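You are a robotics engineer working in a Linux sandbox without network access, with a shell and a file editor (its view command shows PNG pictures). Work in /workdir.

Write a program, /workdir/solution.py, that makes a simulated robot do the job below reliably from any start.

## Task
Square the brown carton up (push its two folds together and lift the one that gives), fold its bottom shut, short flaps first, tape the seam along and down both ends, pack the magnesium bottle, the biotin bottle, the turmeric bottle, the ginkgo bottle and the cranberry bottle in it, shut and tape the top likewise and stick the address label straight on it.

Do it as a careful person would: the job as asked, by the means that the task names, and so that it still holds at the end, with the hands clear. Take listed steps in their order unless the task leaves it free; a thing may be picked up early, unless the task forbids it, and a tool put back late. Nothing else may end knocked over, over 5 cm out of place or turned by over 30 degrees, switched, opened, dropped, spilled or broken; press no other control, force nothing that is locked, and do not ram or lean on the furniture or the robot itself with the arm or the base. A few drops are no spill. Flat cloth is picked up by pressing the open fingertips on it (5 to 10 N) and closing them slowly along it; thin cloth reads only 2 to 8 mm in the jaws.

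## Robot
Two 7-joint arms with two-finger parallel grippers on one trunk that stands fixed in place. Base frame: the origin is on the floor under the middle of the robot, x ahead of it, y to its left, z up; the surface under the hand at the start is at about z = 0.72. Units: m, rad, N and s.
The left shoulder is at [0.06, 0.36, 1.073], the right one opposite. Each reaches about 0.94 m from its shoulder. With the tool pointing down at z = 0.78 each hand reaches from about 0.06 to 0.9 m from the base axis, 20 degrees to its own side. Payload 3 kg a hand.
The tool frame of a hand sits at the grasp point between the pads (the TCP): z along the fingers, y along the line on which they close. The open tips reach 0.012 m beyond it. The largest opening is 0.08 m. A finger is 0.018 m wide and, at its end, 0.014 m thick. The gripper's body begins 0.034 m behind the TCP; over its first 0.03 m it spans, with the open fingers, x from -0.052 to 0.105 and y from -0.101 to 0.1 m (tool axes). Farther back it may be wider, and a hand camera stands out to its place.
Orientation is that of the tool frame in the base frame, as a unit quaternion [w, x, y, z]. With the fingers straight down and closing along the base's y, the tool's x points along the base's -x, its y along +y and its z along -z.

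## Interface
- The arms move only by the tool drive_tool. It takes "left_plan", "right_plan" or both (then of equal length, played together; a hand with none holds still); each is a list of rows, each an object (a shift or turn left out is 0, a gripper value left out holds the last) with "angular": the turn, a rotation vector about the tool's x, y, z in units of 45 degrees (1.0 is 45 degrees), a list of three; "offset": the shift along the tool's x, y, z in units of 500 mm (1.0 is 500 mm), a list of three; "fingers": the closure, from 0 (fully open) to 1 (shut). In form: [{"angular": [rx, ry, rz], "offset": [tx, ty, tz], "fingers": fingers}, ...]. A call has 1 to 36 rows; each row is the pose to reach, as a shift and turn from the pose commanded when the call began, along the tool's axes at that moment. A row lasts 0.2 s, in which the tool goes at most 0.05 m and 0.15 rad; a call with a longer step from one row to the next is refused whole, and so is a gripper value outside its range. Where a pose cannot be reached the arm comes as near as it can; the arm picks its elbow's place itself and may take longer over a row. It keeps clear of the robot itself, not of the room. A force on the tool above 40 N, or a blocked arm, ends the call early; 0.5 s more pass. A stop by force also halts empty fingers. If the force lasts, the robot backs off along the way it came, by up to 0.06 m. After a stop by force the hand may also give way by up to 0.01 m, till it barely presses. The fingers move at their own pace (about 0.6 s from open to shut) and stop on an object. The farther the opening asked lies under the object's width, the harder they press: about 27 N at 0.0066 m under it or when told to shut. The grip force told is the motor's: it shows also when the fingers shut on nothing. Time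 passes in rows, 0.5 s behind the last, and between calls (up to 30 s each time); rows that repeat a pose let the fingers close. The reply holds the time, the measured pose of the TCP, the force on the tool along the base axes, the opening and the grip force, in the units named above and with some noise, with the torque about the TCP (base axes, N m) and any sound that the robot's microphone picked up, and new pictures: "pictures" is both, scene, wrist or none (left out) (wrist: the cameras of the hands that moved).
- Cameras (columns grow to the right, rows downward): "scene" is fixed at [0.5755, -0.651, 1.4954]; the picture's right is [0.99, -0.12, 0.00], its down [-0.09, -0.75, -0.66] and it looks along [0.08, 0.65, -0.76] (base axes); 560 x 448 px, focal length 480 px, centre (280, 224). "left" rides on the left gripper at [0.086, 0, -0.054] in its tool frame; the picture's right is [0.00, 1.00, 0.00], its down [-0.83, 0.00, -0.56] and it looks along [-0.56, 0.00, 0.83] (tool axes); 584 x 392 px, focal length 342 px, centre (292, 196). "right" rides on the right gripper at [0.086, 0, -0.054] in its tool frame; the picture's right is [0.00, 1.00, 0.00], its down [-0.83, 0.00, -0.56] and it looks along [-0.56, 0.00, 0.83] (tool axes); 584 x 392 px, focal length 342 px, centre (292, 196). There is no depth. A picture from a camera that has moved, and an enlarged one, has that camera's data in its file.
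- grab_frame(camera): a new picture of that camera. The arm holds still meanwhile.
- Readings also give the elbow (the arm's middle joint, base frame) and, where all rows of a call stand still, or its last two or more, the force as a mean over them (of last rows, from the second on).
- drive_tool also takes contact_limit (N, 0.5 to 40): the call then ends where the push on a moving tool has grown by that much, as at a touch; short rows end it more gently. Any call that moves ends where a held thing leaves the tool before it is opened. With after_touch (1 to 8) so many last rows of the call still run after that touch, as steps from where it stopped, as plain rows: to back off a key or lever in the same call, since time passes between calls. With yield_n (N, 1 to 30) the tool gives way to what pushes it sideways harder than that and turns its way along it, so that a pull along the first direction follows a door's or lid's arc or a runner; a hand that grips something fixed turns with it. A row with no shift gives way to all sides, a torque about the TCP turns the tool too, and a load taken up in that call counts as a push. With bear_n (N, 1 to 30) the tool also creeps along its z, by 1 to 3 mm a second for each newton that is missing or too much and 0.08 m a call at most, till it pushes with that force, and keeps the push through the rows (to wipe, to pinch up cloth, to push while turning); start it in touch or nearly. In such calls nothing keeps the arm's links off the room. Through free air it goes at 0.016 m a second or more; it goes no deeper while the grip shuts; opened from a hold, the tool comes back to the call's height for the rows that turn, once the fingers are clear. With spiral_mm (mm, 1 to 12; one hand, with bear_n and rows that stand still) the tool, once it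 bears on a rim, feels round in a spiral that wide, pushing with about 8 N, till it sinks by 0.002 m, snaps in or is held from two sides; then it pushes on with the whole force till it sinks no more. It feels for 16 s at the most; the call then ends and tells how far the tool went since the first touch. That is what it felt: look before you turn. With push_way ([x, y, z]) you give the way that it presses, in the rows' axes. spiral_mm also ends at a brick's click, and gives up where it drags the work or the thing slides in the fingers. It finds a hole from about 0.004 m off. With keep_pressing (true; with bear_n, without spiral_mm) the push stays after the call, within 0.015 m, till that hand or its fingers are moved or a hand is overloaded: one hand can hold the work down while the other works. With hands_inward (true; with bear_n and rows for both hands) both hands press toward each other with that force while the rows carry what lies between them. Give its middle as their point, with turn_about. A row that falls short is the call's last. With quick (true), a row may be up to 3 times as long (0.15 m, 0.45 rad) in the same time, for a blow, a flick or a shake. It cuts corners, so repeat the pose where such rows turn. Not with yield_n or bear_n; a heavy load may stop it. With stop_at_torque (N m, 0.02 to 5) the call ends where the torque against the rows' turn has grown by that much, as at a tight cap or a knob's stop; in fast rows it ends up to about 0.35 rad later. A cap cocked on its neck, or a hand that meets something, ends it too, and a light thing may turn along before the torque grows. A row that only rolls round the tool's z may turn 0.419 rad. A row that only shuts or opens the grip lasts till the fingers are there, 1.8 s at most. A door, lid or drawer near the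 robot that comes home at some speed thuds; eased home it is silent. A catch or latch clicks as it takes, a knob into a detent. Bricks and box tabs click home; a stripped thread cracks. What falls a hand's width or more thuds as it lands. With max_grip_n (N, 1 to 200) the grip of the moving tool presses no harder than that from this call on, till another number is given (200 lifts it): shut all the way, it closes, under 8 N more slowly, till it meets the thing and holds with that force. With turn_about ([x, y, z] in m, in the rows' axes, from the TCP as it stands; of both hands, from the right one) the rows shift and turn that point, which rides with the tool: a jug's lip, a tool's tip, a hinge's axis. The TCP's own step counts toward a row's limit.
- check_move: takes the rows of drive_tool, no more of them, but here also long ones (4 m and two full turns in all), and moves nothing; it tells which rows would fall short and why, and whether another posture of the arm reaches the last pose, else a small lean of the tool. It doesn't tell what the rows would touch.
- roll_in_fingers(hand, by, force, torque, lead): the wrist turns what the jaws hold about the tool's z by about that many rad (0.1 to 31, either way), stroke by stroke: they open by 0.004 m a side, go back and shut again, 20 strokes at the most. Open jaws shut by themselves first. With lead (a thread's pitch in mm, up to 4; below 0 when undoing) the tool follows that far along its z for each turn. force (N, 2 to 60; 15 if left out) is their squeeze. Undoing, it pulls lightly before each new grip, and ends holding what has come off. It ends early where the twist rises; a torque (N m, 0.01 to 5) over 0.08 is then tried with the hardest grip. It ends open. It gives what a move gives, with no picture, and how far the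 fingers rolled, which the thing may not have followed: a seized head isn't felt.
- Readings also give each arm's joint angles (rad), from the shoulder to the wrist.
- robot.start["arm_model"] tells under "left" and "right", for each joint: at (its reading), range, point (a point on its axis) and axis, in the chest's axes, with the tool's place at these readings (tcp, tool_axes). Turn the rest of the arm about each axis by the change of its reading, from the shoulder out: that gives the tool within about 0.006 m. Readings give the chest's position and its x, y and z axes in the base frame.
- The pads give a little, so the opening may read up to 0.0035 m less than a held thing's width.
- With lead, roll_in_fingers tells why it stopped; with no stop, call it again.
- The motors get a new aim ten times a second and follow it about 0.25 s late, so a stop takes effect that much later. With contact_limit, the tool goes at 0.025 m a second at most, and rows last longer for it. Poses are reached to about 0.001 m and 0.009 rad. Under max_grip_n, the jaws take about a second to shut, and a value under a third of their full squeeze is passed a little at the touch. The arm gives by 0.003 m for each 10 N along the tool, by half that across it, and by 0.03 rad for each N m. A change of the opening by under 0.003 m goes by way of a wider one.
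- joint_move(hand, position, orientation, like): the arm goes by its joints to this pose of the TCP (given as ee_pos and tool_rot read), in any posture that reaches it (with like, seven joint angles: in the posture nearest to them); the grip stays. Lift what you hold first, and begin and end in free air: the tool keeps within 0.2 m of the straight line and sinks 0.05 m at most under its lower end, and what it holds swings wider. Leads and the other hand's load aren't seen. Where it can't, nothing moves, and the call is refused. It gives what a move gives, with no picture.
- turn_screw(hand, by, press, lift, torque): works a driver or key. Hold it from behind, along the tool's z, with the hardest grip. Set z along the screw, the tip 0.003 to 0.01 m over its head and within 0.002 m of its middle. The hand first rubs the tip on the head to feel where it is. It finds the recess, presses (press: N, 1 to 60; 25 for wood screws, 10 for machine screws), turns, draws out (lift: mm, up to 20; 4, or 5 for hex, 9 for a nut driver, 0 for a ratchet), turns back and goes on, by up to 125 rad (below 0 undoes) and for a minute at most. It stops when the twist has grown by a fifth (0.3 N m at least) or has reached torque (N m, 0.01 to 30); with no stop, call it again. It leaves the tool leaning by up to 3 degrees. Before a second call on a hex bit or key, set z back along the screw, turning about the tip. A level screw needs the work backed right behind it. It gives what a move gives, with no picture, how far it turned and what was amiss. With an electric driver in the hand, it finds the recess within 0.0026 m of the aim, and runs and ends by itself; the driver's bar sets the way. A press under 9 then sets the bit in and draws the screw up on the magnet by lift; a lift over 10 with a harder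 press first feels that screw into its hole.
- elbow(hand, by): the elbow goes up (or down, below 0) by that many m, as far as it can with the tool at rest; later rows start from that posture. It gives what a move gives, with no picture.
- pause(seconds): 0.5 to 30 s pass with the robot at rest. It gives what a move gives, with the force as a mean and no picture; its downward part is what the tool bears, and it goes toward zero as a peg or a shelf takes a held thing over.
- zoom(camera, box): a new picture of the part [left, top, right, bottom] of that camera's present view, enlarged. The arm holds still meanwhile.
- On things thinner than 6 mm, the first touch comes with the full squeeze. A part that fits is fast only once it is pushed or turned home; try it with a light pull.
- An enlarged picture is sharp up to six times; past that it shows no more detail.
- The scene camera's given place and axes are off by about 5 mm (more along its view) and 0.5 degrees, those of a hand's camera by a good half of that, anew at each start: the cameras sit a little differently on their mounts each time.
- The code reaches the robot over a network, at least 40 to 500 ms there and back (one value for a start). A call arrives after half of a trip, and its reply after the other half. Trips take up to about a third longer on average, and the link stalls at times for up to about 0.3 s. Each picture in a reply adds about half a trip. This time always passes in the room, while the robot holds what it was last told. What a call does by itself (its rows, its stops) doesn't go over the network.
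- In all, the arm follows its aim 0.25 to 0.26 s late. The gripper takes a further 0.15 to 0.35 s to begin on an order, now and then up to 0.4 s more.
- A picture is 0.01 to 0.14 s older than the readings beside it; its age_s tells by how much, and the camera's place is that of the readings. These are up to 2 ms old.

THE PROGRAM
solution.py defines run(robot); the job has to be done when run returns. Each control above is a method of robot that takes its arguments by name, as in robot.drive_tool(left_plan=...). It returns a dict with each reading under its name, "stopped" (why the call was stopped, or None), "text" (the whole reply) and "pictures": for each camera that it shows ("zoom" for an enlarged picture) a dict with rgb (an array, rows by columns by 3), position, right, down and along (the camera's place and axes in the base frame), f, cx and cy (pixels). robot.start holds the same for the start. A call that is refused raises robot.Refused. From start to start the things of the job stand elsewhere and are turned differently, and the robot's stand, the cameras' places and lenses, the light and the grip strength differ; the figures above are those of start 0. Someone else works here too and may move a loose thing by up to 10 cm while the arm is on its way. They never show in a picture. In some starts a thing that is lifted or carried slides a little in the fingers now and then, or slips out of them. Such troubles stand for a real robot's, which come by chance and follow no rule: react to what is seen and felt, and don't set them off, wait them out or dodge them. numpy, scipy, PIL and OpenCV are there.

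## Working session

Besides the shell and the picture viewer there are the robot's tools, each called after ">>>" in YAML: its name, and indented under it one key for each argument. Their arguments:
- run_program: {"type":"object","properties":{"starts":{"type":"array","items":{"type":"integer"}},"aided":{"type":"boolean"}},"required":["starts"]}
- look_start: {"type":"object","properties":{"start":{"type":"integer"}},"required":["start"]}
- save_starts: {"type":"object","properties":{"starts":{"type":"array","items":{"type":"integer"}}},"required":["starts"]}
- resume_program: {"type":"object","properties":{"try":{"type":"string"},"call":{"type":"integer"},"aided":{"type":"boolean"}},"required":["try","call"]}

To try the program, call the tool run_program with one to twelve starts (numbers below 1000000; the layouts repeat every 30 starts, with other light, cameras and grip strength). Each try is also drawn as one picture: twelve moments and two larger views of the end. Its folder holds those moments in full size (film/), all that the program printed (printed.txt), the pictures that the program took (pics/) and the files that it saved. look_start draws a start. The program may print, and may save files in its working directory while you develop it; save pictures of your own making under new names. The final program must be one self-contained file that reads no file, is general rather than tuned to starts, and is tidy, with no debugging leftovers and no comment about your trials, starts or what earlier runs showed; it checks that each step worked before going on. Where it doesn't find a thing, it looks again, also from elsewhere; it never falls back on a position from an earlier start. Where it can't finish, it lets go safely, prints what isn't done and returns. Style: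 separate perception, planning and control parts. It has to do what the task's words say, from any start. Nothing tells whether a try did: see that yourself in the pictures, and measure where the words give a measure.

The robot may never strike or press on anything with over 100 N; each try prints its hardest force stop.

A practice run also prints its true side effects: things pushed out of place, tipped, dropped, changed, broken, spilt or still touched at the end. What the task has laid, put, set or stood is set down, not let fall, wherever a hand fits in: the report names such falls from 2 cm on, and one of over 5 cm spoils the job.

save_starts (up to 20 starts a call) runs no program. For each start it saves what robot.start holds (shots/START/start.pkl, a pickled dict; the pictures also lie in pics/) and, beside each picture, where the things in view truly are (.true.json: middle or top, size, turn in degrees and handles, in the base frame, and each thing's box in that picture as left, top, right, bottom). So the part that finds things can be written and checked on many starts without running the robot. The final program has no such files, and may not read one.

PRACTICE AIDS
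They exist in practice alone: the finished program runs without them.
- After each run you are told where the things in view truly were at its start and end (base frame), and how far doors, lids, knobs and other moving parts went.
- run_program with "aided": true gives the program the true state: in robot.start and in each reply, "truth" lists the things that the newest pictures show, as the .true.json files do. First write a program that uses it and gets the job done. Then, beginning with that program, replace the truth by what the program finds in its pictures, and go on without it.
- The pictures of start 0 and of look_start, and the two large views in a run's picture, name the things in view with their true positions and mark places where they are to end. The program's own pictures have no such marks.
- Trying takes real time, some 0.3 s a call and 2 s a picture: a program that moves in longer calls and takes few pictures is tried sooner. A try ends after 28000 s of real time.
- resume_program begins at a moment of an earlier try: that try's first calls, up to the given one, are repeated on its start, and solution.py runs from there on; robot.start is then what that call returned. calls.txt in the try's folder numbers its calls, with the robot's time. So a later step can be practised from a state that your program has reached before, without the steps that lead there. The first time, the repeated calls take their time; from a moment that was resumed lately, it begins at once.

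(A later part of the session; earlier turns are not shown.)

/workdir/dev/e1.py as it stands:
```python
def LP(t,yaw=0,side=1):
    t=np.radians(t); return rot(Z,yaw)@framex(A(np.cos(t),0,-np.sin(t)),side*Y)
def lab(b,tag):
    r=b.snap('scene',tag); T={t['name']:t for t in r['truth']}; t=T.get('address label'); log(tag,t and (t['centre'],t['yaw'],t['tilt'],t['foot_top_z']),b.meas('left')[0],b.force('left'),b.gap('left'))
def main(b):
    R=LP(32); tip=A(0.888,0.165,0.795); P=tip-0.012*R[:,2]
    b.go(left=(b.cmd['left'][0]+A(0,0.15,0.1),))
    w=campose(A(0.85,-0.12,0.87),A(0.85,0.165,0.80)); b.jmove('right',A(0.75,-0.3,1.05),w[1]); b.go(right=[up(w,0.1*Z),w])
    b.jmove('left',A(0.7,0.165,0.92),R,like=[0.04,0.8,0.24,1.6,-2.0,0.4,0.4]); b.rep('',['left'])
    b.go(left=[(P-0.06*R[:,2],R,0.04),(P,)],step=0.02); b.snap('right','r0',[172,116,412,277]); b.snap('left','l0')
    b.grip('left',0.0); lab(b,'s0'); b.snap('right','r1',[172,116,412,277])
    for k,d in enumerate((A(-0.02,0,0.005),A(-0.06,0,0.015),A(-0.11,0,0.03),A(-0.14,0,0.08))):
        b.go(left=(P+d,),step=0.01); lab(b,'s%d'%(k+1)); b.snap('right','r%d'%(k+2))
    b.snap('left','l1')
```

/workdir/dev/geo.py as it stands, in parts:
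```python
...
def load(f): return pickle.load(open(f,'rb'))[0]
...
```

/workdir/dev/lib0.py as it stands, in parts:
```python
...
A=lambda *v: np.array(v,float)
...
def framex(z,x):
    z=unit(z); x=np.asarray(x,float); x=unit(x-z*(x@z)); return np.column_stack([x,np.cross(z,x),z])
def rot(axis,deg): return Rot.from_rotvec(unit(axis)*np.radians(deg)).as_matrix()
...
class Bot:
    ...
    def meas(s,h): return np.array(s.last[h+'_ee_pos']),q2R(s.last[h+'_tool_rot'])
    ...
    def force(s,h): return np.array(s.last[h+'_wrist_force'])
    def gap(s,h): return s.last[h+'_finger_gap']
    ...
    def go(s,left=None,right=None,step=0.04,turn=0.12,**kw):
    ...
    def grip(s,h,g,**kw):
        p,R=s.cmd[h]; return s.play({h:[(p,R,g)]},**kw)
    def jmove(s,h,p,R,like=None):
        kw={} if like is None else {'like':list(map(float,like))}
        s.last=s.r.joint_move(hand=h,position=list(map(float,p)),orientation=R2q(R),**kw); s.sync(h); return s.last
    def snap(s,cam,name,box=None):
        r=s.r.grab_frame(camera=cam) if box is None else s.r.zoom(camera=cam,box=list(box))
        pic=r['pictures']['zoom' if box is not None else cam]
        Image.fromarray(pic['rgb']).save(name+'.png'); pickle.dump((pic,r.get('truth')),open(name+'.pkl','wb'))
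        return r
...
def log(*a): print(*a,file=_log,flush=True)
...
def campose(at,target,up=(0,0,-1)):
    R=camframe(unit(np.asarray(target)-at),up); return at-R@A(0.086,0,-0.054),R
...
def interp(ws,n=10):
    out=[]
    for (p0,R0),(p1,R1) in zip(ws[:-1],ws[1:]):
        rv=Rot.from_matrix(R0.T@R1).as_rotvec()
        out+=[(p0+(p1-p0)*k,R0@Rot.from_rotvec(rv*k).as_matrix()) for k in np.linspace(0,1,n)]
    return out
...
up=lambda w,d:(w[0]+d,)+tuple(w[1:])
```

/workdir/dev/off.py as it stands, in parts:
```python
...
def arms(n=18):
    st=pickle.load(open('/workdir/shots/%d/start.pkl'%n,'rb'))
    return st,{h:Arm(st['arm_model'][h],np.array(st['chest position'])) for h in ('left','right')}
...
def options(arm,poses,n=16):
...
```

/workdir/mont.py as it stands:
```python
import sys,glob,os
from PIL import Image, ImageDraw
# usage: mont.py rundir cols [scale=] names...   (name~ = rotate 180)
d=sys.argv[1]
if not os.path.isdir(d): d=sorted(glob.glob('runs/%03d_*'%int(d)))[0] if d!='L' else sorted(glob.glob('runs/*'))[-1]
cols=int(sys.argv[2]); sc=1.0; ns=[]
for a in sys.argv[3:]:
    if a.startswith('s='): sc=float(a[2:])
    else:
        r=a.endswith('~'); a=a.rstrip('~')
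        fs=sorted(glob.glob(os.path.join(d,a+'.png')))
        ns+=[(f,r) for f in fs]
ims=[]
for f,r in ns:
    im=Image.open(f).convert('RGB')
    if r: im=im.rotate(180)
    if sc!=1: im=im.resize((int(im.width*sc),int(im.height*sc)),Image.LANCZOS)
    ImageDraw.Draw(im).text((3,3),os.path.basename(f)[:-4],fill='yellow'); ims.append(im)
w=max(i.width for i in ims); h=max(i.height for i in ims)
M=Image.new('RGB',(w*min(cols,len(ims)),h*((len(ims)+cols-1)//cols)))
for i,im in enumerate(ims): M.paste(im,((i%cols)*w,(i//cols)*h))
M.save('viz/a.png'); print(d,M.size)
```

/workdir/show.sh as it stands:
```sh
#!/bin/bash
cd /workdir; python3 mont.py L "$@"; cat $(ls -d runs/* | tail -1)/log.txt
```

View /workdir/viz/a.png

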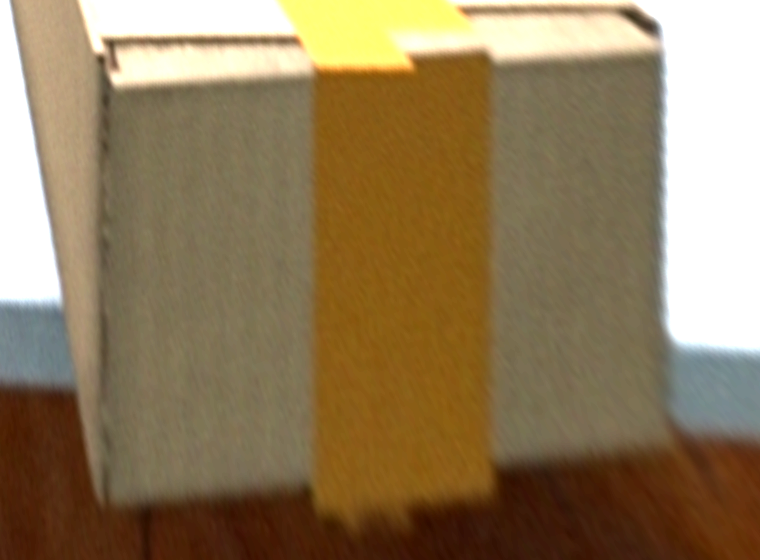

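```bash
cd /workdir; python3 - <<'E'
exec(open('dev/off.py').read())
st,arm=arms(18)
w=campose(A(0.79,-0.16,0.89),A(0.84,0.165,0.80)); print(w[0])
options(arm['right'],interp([(A(0.72,-0.3,1.02),w[1]),up(w,0.05*Z),w]),n=6)
s=open('dev/e1.py').read()
s=s.replace("w=campose(A(0.85,-0.12,0.87),A(0.85,0.165,0.80)); b.jmove('right',A(0.75,-0.3,1.05),w[1]); b.go(right=[up(w,0.1*Z),w])","w=campose(A(0.79,-0.16,0.89),A(0.84,0.165,0.80)); b.jmove('right',A(0.72,-0.3,1.02),w[1],like=[0.24,1.0,0.22,1.1,0.67,0.6,-1.36]); b.go(right=[up(w,0.05*Z),w])")
open('dev/e1.py','w').write(s)
E
cat dev/lib0.py dev/e1.py > solution.py
```

```text
[ 0.805 -0.061  0.905]
  ok [-0.11  0.38  0.05  1.76  0.8   1.08 -1.9 ] -> [ 0.17  0.9   0.18  1.26  0.72  0.82 -1.62] margin 0.83 j2 elbow [ 0.25 -0.38  1.34]
```

>>> resume_program:
  try: "050_start18"
  call: 354
  aided: true

```text
start 18: the program ran to its end; ended at 750 s after 23 calls; force stops 0; side effects: order label is still touched; picture: runs/053_start18/film.png
truly, at the start (base frame, m): brown carton middle [0.735, -0.06, 0.722], turned -90.0 degrees; magnesium bottle middle [0.625, 0.125, 0.764], turned -80.0 degrees; brown carton inside top [0.685, -0.06, 0.798], turned -90.0 degrees; biotin bottle middle [0.655, 0.21, 0.758], turned -105.0 degrees; turmeric bottle middle [0.715, 0.125, 0.763], turned -65.0 degrees; ginkgo bottle middle [0.755, 0.21, 0.761], turned -90.0 degrees; cranberry bottle middle [0.805, 0.125, 0.762], turned -98.0 degrees; address label middle [0.93, 0.165, 0.795], turned -90.0 degrees; brown carton back bottom flap middle [0.641, -0.21, 0.731], turned to 0.0 degrees (shut 90.0, open 0.0); brown carton front bottom flap middle [0.641, -0.06, 0.722], turned to 0.0 degrees (shut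 90.0, open 0.0); brown carton left bottom flap middle [0.645, -0.03, 0.728], turned to 0.0 degrees (shut 90.0, open 0.0); brown carton back wall middle [0.735, -0.21, 0.731], turned to 178.0 degrees (shut 90.0, open 0.0); brown carton right wall middle [0.735, -0.24, 0.724], turned to 2.0 degrees (shut 90.0, open 0.0); brown carton left wall middle [0.735, -0.03, 0.728], turned to 2.0 degrees (shut 90.0, open 0.0); display hook middle [0.721, 0.363, 0.755], turned -90.0 degrees; stand post middle [0.815, 0.375, 0.809], turned -90.0 degrees
truly, at the end (base frame, m): brown carton middle [0.623, -0.037, 0.777], turned 2.0 degrees; address label middle [0.778, 0.165, 0.843], turned -90.0 degrees; brown carton right top flap middle [0.698, -0.112, 0.829], turned to 90.0 degrees (shut 90.0, open 0.0); brown carton right wall middle [0.736, -0.11, 0.777], turned to 87.7 degrees (shut 90.0, open 0.0); brown carton front top flap middle [0.625, -0.075, 0.833], turned to 90.3 degrees (shut 90.0, open 0.0); brown carton back top flap middle [0.634, -0.152, 0.833], turned to 90.2 degrees (shut 90.0, open 0.0); display hook middle [0.721, 0.363, 0.755], turned -90.0 degrees; stand post middle [0.815, 0.375, 0.809], turned -90.0 degrees; brown carton back wall middle [0.635, -0.19, 0.777], turned to 92.3 degrees (shut 90.0, open 0.0); label feeder middle [0.956, 0.165, 0.757], turned -90.0 degrees; brown carton left top flap middle [0.561, -0.115, 0.829], turned to 90.0 degrees (shut 90.0, open 0.0); display hook middle [0.721, 0.415, 0.755], turned -90.0 degrees; parts holder middle [0.755, 0.415, 0.742], turned -90.0 degrees; stand post middle [0.815, 0.455, 0.809], turned -90.0 degrees; brown carton left wall middle [0.523, -0.118, 0.777], turned to 87.7 degrees (shut 90.0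, open 0.0); display hook middle [0.721, 0.467, 0.755], turned -90.0 degrees
truly, parts that move: brown carton back bottom flap turns from 90 (shut) to 0 (open) degrees: 0 at the start, 0 to 90 on the way, 90 at the end; brown carton front bottom flap turns from 90 (shut) to 0 (open) degrees: 0 at the start, 0 to 90 on the way, 90 at the end; brown carton left bottom flap turns from 90 (shut) to 0 (open) degrees: 0 at the start, 0 to 0 on the way, 0 at the end; brown carton back wall turns from 90 (shut) to 0 (open) degrees: 178 at the start, 92.3 to 178 on the way, 92.3 at the end; brown carton right wall turns from 90 (shut) to 0 (open) degrees: 2 at the start, 2 to 87.7 on the way, 87.7 at the end; brown carton left wall turns from 90 (shut) to 0 (open) degrees: 2 at the start, 2 to 87.7 on the way, 87.7 at the end; brown carton left top flap turns from 90 (shut) to 0 (open) degrees: 90 at the start, 90 to 90 on the way, 90 at the end; brown carton front top flap turns from 90 (shut) to 0 (open) degrees: 90.3 at the start, 90.3 to 90.3 on the way, 90.3 at the end
```

```bash
cd /workdir; ./show.sh 3 s=0.8 l0 r0~ r1~ r2~ r3~ r4~ r5~ l1 s4
```

```text
runs/053_start18 (1401, 1074)
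 left t=730.1 [0.6996 0.165  0.9201] err [0. 0. 0.] 0.0 F [ 0.3 -0.3 -0.3] gap 0.0798 q [-0.15  0.47  0.47  2.02 -2.36  0.49  0.81]
s0 ([0.932, 0.165, 0.804], -90.0, 0, [0.795, 0.814]) [0.8788 0.1657 0.8128] [-2.4  0.6 16.8] 0.0004
s1 ([0.901, 0.165, 0.812], -90.0, 43, [0.787, 0.838]) [0.8569 0.1658 0.8071] [-0.3 -0.3  0.3] 0.0003
s2 ([0.871, 0.164, 0.805], -90.0, 2, [0.794, 0.816]) [0.8178 0.1646 0.8154] [ 0.2 -1.3  0.4] 0.0003
s3 ([0.809, 0.164, 0.793], -90.0, 45, [0.755, 0.831]) [0.7678 0.1646 0.8308] [-0.8  0.4 -0.1] 0.0003
s4 ([0.778, 0.165, 0.843], -90.0, 45, [0.805, 0.881]) [0.7364 0.1656 0.8801] [0.6 0.2 0.3] 0.0003
```

View /workdir/viz/a.png

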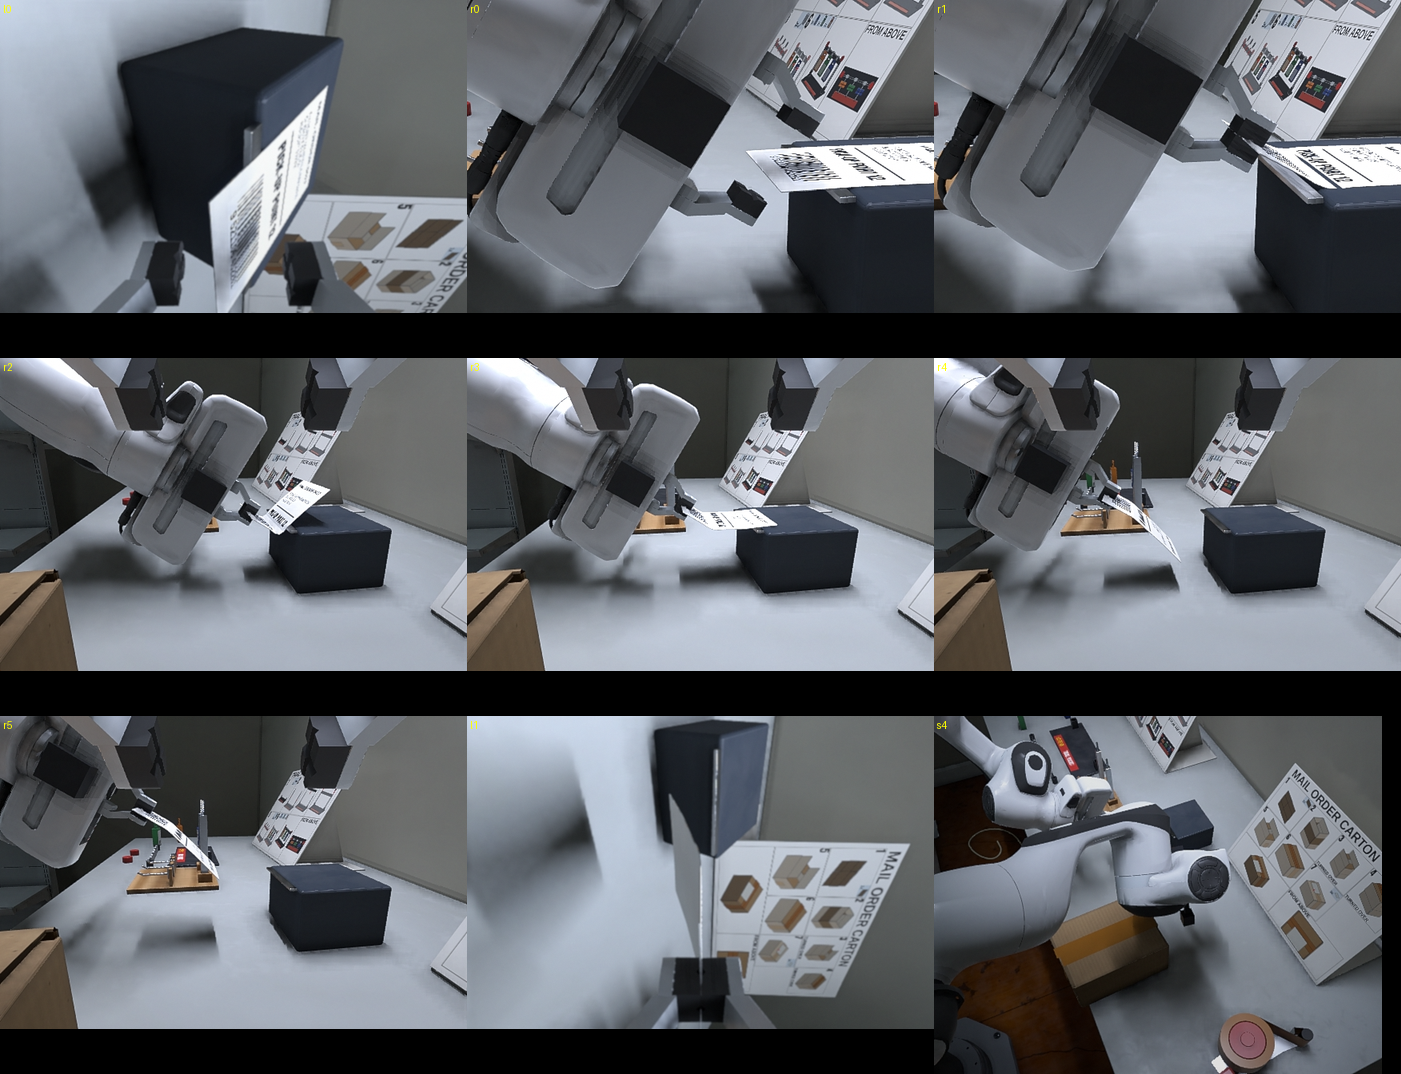

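```bash
cd /workdir; cat > dev/e1.py <<'E'
def LP(t,yaw=0,side=1):
    t=np.radians(t); return rot(Z,yaw)@framex(A(np.cos(t),0,-np.sin(t)),side*Y)
def lab(b,tag):
    r=b.snap('right',tag,[142,60,442,261]); T={t['name']:t for t in r['truth']}; t=T.get('address label'); log(tag,t and (t['centre'],t['yaw'],t['tilt'],t['foot_top_z']),b.meas('left')[0],b.force('left'),b.gap('left'))
def main(b):
    c=A(0.629,-0.114,0.8347); C=rot(Z,2)
    w=campose(A(0.63,-0.42,0.89),A(0.63,-0.15,0.86))
    b.go(right=[(A(0.68,-0.3,1.0),),w])
    E=A(0.05,-0.034,0)
    def at(beta,pitch,dz=0):
        t=np.radians(beta); R=LP(pitch)
        H=E+0.075*A(-np.cos(t),0,np.sin(t))+dz*Z
        return c+C@(H-0.034*R[:,2]),C@R
    b.go(left=[(A(0.66,0.1,0.98),),at(52,32,0.03)]); lab(b,'r0')
    b.go(left=at(52,32,0.0),step=0.01); lab(b,'r1')
    b.go(left=[at(be,p) for be,p in ((45,34),(35,37),(25,40))],step=0.01); lab(b,'r2')
    b.go(left=[at(be,p) for be,p in ((15,44),(7,48),(1,48))],step=0.01); lab(b,'r3')
    b.grip('left',0.012); lab(b,'r4')
    p,R=b.cmd['left']
    for k,d in enumerate((0.01,0.025,0.05)):
        b.go(left=(p-C@X*d+0.1*d*Z,),step=0.005); lab(b,'r%d'%(5+k))
    b.go(left=(p-C@X*0.08+0.08*Z,)); lab(b,'r8')
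E
cat dev/lib0.py dev/e1.py > solution.py; tail -n 1 runs/053_*/calls.txt
```

```text
377 749.5 s grab_frame
```

>>> resume_program:
  try: "053_start18"
  call: 377
  aided: true

```text
start 18: the program ran to its end; ended at 773 s after 19 calls; force stops 0; side effects: none; picture: runs/054_start18/film.png
truly, at the start (base frame, m): brown carton middle [0.735, -0.06, 0.722], turned -90.0 degrees; magnesium bottle middle [0.625, 0.125, 0.764], turned -80.0 degrees; brown carton inside top [0.685, -0.06, 0.798], turned -90.0 degrees; biotin bottle middle [0.655, 0.21, 0.758], turned -105.0 degrees; turmeric bottle middle [0.715, 0.125, 0.763], turned -65.0 degrees; ginkgo bottle middle [0.755, 0.21, 0.761], turned -90.0 degrees; cranberry bottle middle [0.805, 0.125, 0.762], turned -98.0 degrees; address label middle [0.93, 0.165, 0.795], turned -90.0 degrees; brown carton back bottom flap middle [0.641, -0.21, 0.731], turned to 0.0 degrees (shut 90.0, open 0.0); brown carton front bottom flap middle [0.641, -0.06, 0.722], turned to 0.0 degrees (shut 90.0, open 0.0); brown carton left bottom flap middle [0.645, -0.03, 0.728], turned to 0.0 degrees (shut 90.0, open 0.0); brown carton back wall middle [0.735, -0.21, 0.731], turned to 178.0 degrees (shut 90.0, open 0.0); brown carton right wall middle [0.735, -0.24, 0.724], turned to 2.0 degrees (shut 90.0, open 0.0); brown carton left wall middle [0.735, -0.03, 0.728], turned to 2.0 degrees (shut 90.0, open 0.0); display hook middle [0.721, 0.363, 0.755], turned -90.0 degrees; stand post middle [0.815, 0.375, 0.809], turned -90.0 degrees
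truly, at the end (base frame, m): address label middle [0.628, -0.15, 0.835], turned -88.0 degrees; brown carton left top flap middle [0.56, -0.115, 0.829], turned to 89.9 degrees (shut 90.0, open 0.0); brown carton back top flap middle [0.633, -0.153, 0.833], turned to 90.1 degrees (shut 90.0, open 0.0); brown carton left wall middle [0.522, -0.118, 0.777], turned to 87.7 degrees (shut 90.0, open 0.0); brown carton front top flap middle [0.624, -0.076, 0.833], turned to 90.3 degrees (shut 90.0, open 0.0); brown carton back wall middle [0.634, -0.191, 0.777], turned to 92.3 degrees (shut 90.0, open 0.0); brown carton right top flap middle [0.697, -0.113, 0.829], turned to 89.9 degrees (shut 90.0, open 0.0); red tape gun middle [0.775, -0.429, 0.749], turned 10.0 degrees; brown carton right wall middle [0.735, -0.11, 0.777], turned to 87.7 degrees (shut 90.0, open 0.0)
truly, parts that move: brown carton back bottom flap turns from 90 (shut) to 0 (open) degrees: 0 at the start, 0 to 90 on the way, 90 at the end; brown carton front bottom flap turns from 90 (shut) to 0 (open) degrees: 0 at the start, 0 to 90 on the way, 90 at the end; brown carton left bottom flap turns from 90 (shut) to 0 (open) degrees: 0 at the start, 0 to 0 on the way, 0 at the end; brown carton back wall turns from 90 (shut) to 0 (open) degrees: 178 at the start, 92.3 to 178 on the way, 92.3 at the end; brown carton right wall turns from 90 (shut) to 0 (open) degrees: 2 at the start, 2 to 87.7 on the way, 87.7 at the end; brown carton left wall turns from 90 (shut) to 0 (open) degrees: 2 at the start, 2 to 87.7 on the way, 87.7 at the end; brown carton left top flap turns from 90 (shut) to 0 (open) degrees: 90 at the start, 89.9 to 90 on the way, 89.9 at the end; brown carton front top flap turns from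 90 (shut) to 0 (open) degrees: 90.3 at the start, 90.3 to 90.3 on the way, 90.3 at the end
```

```bash
cd /workdir; ./show.sh 3 s=0.8 r0~ r1~ r2~ r3~ r4~ r5~ r6~ r7~ r8~
```

```text
runs/054_start18 (1401, 939)
r0 ([0.65, -0.15, 0.907], -87.0, 45, [0.869, 0.945]) [ 0.6089 -0.1501  0.9446] [ 0.2  0.2 -0.1] 0.0001
r1 ([0.65, -0.148, 0.877], -87.0, 45, [0.839, 0.915]) [ 0.6086 -0.1493  0.9142] [-0.2  0.2  0.1] 0.0001
r2 ([0.638, -0.149, 0.863], -87.0, 29, [0.835, 0.891]) [ 0.59   -0.1504  0.89  ] [ 0.1 -0.1  0.8] 0.0001
r3 ([0.635, -0.15, 0.849], -88.0, 0, [0.835, 0.863]) [ 0.5849 -0.1514  0.8626] [-0.5  0.  -0.1] 0.0001
r4 ([0.633, -0.15, 0.847], -88.0, 0, [0.835, 0.86]) [ 0.5848 -0.1514  0.8627] [-0.7  0.2  0.2] 0.0123
r5 ([0.63, -0.15, 0.846], -88.0, 11, [0.835, 0.857]) [ 0.5759 -0.1517  0.864 ] [-0.4  0.2  0.3] 0.0123
r6 ([0.628, -0.15, 0.835], -88.0, 0, [0.835, 0.835]) [ 0.5604 -0.1511  0.865 ] [-0.6  0.  -0.6] 0.0123
r7 ([0.628, -0.15, 0.835], -88.0, 0, [0.835, 0.835]) [ 0.5344 -0.1535  0.8683] [-0.7 -0.3  0.2] 0.0123
r8 ([0.628, -0.15, 0.835], -88.0, 0, [0.835, 0.835]) [ 0.5065 -0.1537  0.9423] [ 1.   0.6 -0.1] 0.0123
```

View /workdir/viz/a.png

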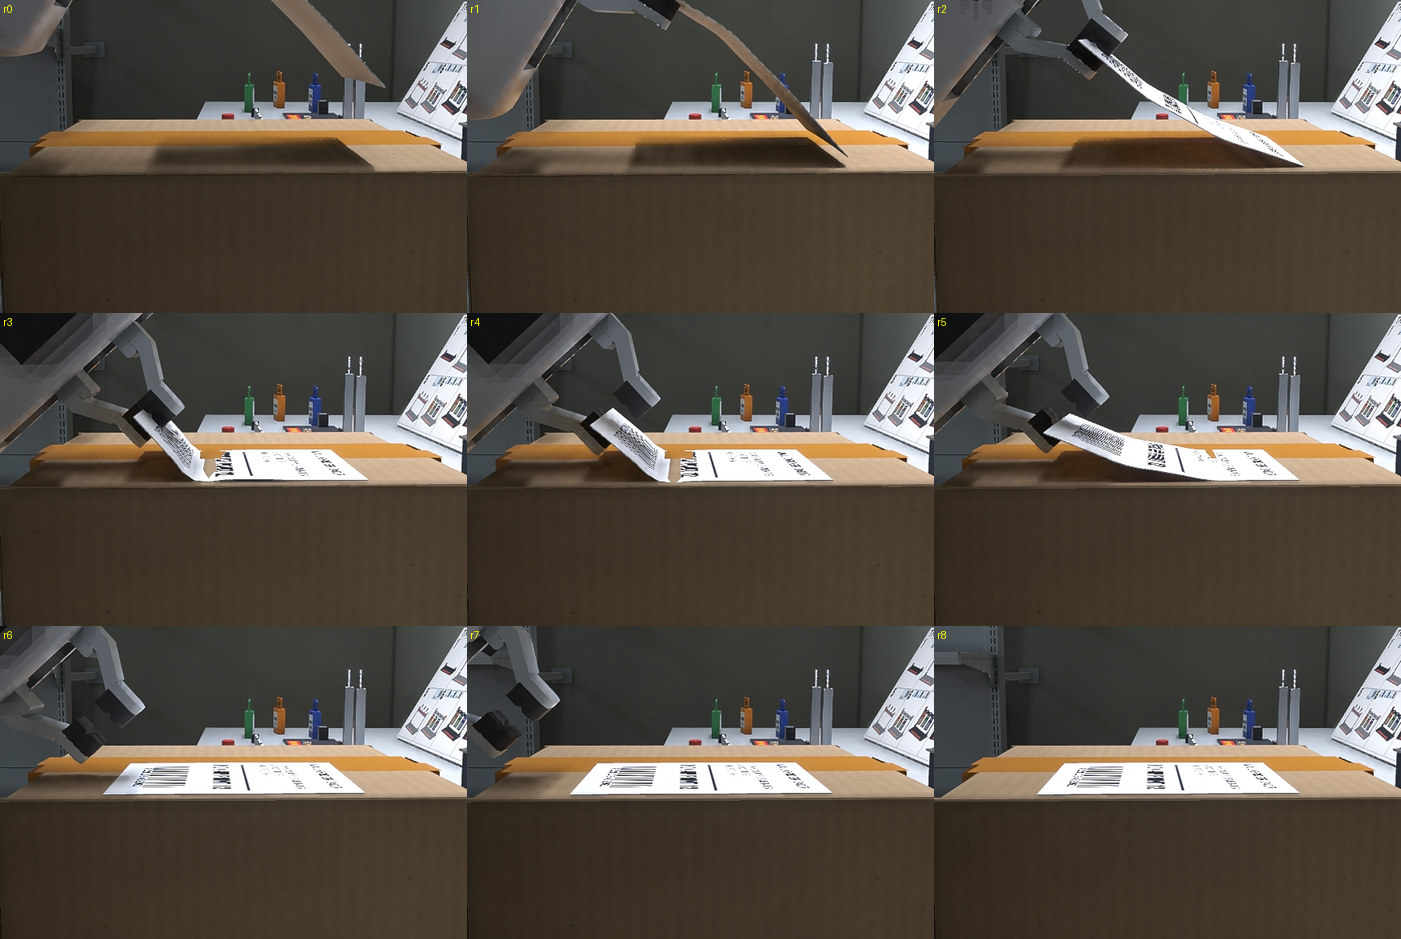

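```bash
cd /workdir; python3 - <<'E'
from PIL import Image
import json,numpy as np
W,H=292,196
im=Image.new('RGB',(W*6,H*5))
for n in range(30):
    im.paste(Image.open('shots/%d/pics/000_right.png'%n).convert('RGB').resize((W,H)),(W*(n%6),H*(n//6)))
im.save('viz/a.png')
zs=set()
for n in range(30):
    for c in ('scene','left','right'):
        for t in json.load(open('shots/%d/pics/000_%s.true.json'%(n,c)))['things']:
            if 'bottle' in t['name'] and 'foot_top_z' in t: zs.add(t['foot_top_z'][0])
print(zs)
E
```

```text
{0.72}
```

View /workdir/viz/a.png

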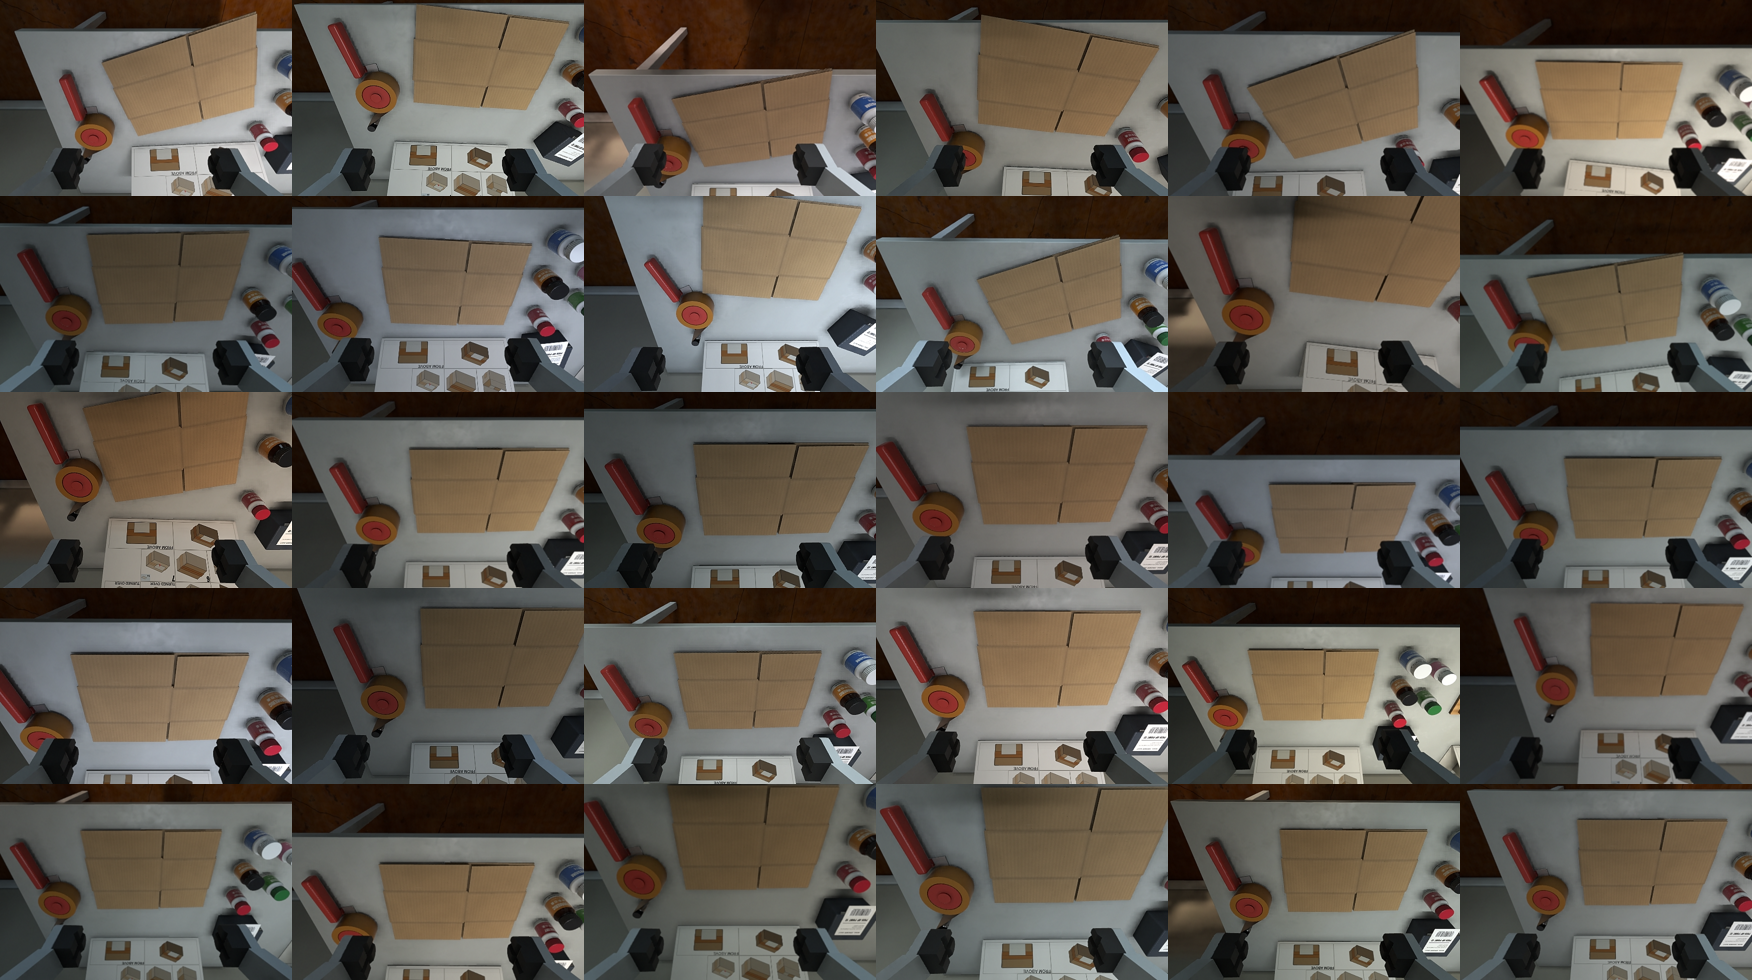

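```bash
cd /workdir; python3 - <<'E'
import json,numpy as np,cv2
W=430
sheet=np.full((3*W,5*W//1,3),255,np.uint8)
for n in range(14):
    T={}
    for c in ('scene','left','right'):
        for t in json.load(open('shots/%d/pics/000_%s.true.json'%(n,c)))['things']: T[t['name']]=t
    g=lambda k:(T[k]['centre'][0],T[k]['centre'][1],int(T[k]['yaw'])) if k in T else None
    print(n,'C',g('brown carton'),'G',g('red tape gun'),'L',g('address label'),[g(k+' bottle')[:2] for k in ('magnesium','biotin','turmeric','ginkgo','cranberry') if g(k+' bottle')],'P',g('leaflet'))
    im=np.full((W,W,3),235,np.uint8); s=W/1.0
    P=lambda x,y:(int((0.42-y)*s),int((1.3-x)*s))
    cv2.line(im,P(0.545,1),P(0.545,-1),(0,0,0),1)
    for k,t in T.items():
        if 'centre' not in t or ('carton ' in k): continue
        x,y=t['centre'][:2]; a,b=t['size'][:2]; yw=np.radians(t.get('yaw',0))
        if k=='brown carton':
            R=np.array([[np.cos(yw),-np.sin(yw)],[np.sin(yw),np.cos(yw)]]); pts=[np.array([x,y])+R@np.array(q) for q in ((-0.107,-0.13),(0.26,-0.13),(0.26,0.13),(-0.107,0.13))]
        else:
            R=np.array([[np.cos(yw),-np.sin(yw)],[np.sin(yw),np.cos(yw)]]); pts=[np.array([x,y])+R@np.array(q)/2 for q in ((-a,-b),(a,-b),(a,b),(-a,b))]
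        if 'bottle' in k: cv2.circle(im,P(x,y),int(a/2*s),(0,0,200),1)
        else: cv2.polylines(im,[np.array([P(*q) for q in pts])],True,(200,0,0) if 'gun' in k else (0,100,0),1)
    cv2.putText(im,str(n),(5,20),0,0.7,(0,0,0))
    sheet[n//5*W:(n//5+1)*W,n%5*W:(n%5+1)*W]=im
cv2.imwrite('viz/a.png',cv2.resize(sheet[...,::-1],None,fx=0.85,fy=0.85,interpolation=cv2.INTER_AREA))
E
```

```text
0 C (0.662, -0.082, -72) G None L (0.89, 0.228, -87) [(0.618, 0.085), (0.648, 0.242), (0.72, 0.125), (0.73, 0.2), (0.831, 0.089)] P None
1 C (0.7, -0.036, -96) G (0.726, -0.408, 11) L (0.936, 0.211, -115) [(0.602, 0.129), (0.653, 0.239), (0.703, 0.132), (0.759, 0.24), (0.821, 0.166)] P None
2 C (0.678, -0.104, -78) G None L (0.926, 0.218, -77) [(0.615, 0.063), (0.603, 0.211), (0.709, 0.122), (0.621, 0.134), (0.788, 0.145)] P None
3 C (0.701, -0.097, -100) G None L (0.936, 0.243, -58) [(0.617, 0.143), (0.625, 0.22), (0.733, 0.113), (0.73, 0.216), (0.838, 0.04)] P None
4 C (0.692, -0.09, -70) G None L (0.929, 0.211, -79) [(0.6, 0.132), (0.628, 0.218), (0.716, 0.114), (0.747, 0.254), (0.834, 0.028)] P None
5 C (0.708, -0.083, -91) G None L (0.912, 0.233, -97) [(0.616, 0.142), (0.671, 0.218), (0.696, 0.104), (0.756, 0.234), (0.793, 0.077)] P None
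6 C (0.685, -0.04, -89) G None L (0.941, 0.172, -98) [(0.606, 0.142), (0.669, 0.266), (0.723, 0.12), (0.744, 0.243), (0.825, 0.176)] P None
7 C (0.744, -0.03, -93) G None L (0.935, 0.201, -80) [(0.607, 0.13), (0.685, 0.232), (0.7, 0.128), (0.766, 0.242), (0.824, 0.147)] P None
8 C (0.704, -0.089, -96) G None L (0.925, 0.161, -115) [(0.6, 0.138), (0.618, 0.222), (0.677, 0.09), (0.736, 0.253), (0.768, 0.13)] P None
9 C (0.684, -0.042, -71) G None L (0.913, 0.213, -111) [(0.606, 0.123), (0.704, 0.239), (0.715, 0.125), (0.79, 0.197), (0.866, 0.064)] P None
10 C (0.687, -0.041, -99) G (0.785, -0.417, 2) L (0.926, 0.249, -65) [(0.629, 0.133), (0.627, 0.226), (0.719, 0.121), (0.74, 0.246), (0.824, 0.101)] P None
11 C (0.677, -0.1, -81) G None L (0.923, 0.215, -97) [(0.615, 0.064), (0.646, 0.216), (0.698, 0.089), (0.733, 0.191), (0.857, 0.082)] P None
12 C (0.698, -0.077, -80) G None L (0.932, 0.233, -90) [(0.602, 0.113), (0.634, 0.194), (0.697, 0.091), (0.734, 0.205), (0.856, 0.098)] P None
13 C (0.735, -0.06, -90) G None L (0.93, 0.165, -90) [(0.625, 0.125), (0.655, 0.21), (0.715, 0.125), (0.755, 0.21), (0.805, 0.125)] P None
```

View /workdir/viz/a.png

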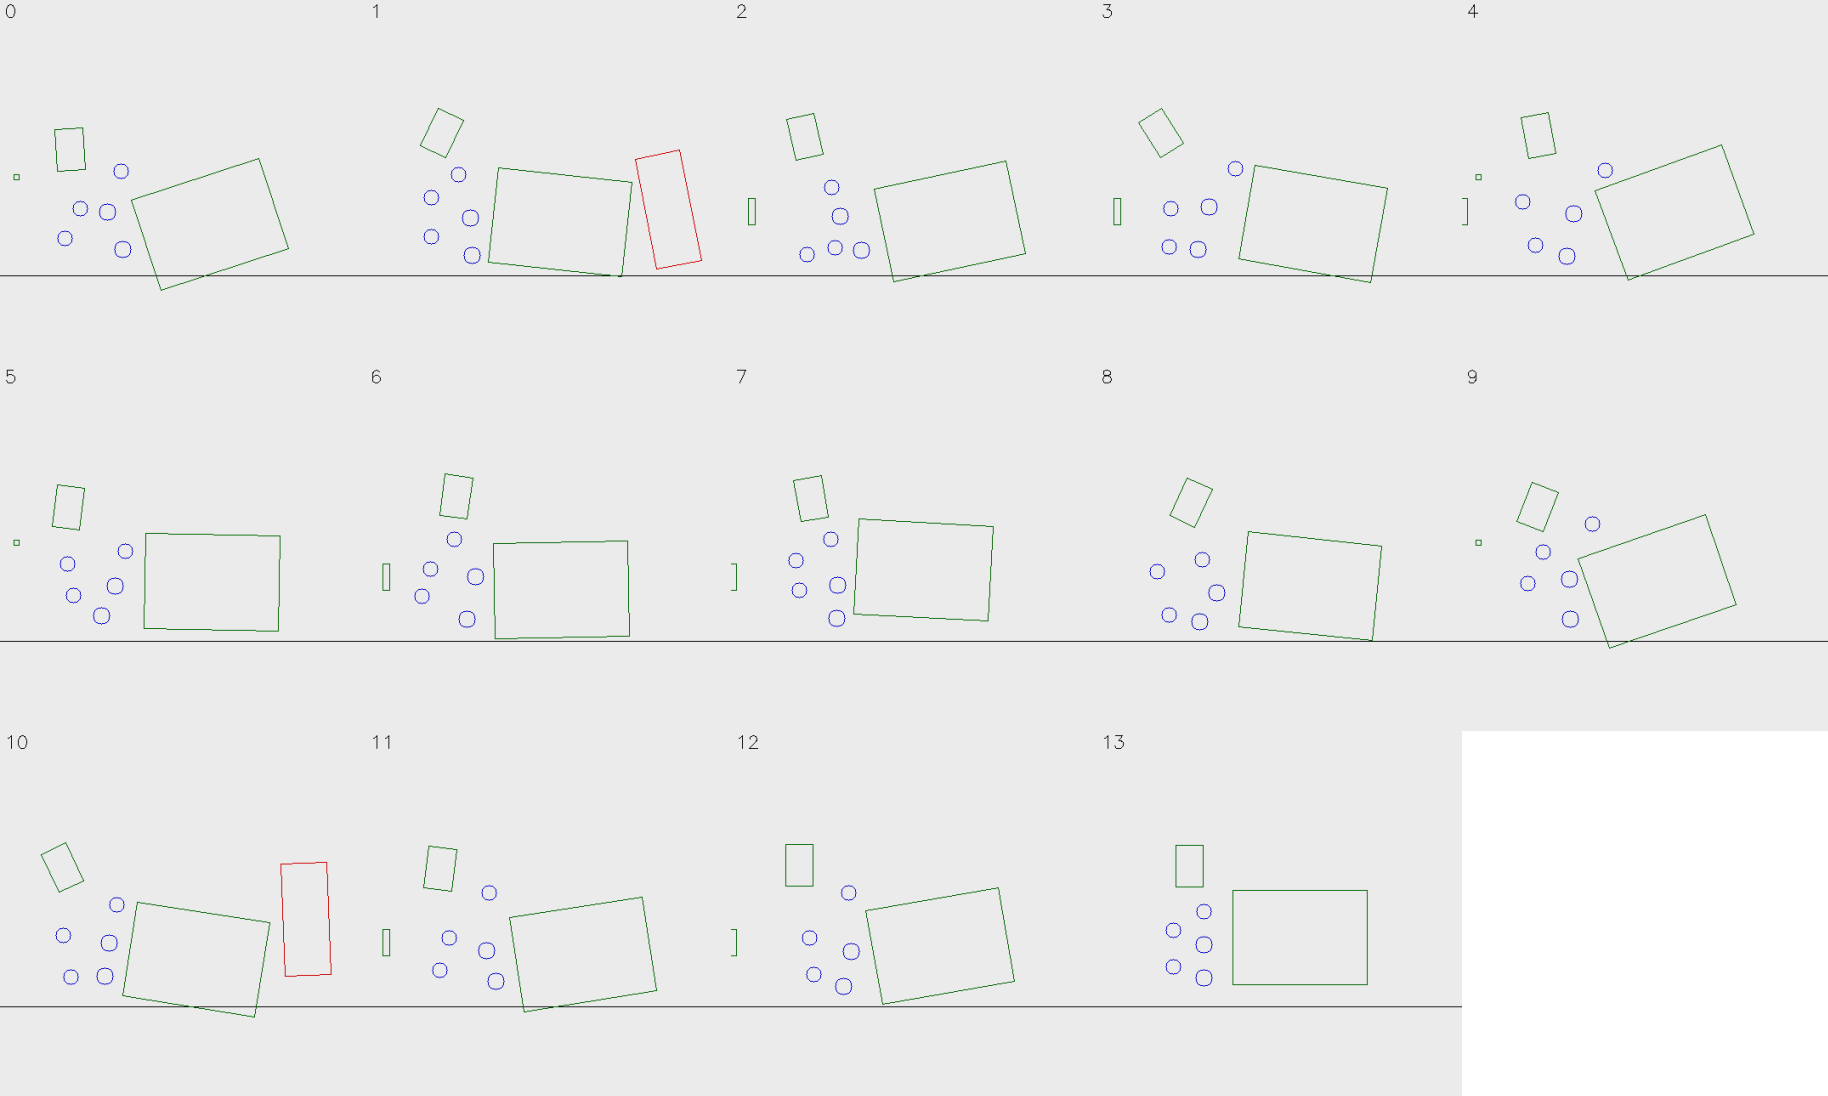

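```bash
cd /workdir; python3 - <<'E'
import sys,pickle,glob; sys.path.insert(0,'dev')
from geo import *
def chroma(pic):
    l=np.log(cv2.GaussianBlur(pic['rgb'].astype(np.float32),(0,0),0.8)+4)
    a=l[...,0]-l[...,1]; b=l[...,1]-l[...,2]
    m=(np.hypot(a,b)<0.2)&(l[...,1]>3.8)&(l.max(-1)<5.5)
    a0,b0=np.median(a[m]),np.median(b[m])
    return a-a0,b-b0,l[...,1]-np.median(l[...,1][m]),(a0,b0)
pics=[pickle.load(open('shots/%d/start.pkl'%n,'rb'))['pictures']['right'] for n in (0,2,9,12,22,26)]
pics+=[pickle.load(open('shots/%d/start.pkl'%n,'rb'))['pictures']['left'] for n in (1,5)]
pics+=[load(f) for f in ('runs/050_start18/l1.pkl','runs/041_start18/l2.pkl','runs/039_start18/l2.pkl','runs/047_start18/s2.pkl')]
out=[]
for p in pics:
    a,b,v,w=chroma(p); print(np.round(w,2),end=' ')
    im=cv2.resize(p['rgb'],(292,196)); 
    H=np.zeros((196,292,3),np.uint8)
    u=np.clip(((a+0.6)/2.2*292).astype(int),0,291); vv=np.clip((196-(b+0.7)/2.4*196).astype(int),0,195)
    cnt=np.zeros((196,292)); np.add.at(cnt,(vv,u),1); col=np.zeros((196,292,3)); np.add.at(col,(vv,u),p['rgb'].astype(float))
    col=col/np.maximum(cnt,1)[...,None]; col=col/np.maximum(col.max(-1,keepdims=True),1)
    H=(col*np.clip(np.log(cnt+1)/5,0,1)[...,None]*255).astype(np.uint8)
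    for k in (0,0.5,1.0):
        H[:,int((k+0.6)/2.2*292)]//=2; H[:,int((k+0.6)/2.2*292)]+=50; H[int(196-(k+0.7)/2.4*196)]//=2;H[int(196-(k+0.7)/2.4*196)]+=50
    out.append(np.vstack([im,H]))
Image.fromarray(np.vstack([np.hstack(out[:6]),np.hstack(out[6:])])).save('viz/a.png')
E
```

```text
[-0.02 -0.  ] [ 0.01 -0.  ] [-0.06 -0.01] [0.06 0.09] [-0.01  0.08] [-0.03  0.06] [-0.    0.05] [-0.01  0.05] [-0.06 -0.07] [-0.05 -0.05] [-0.06  0.01] [-0.05 -0.06] 
```

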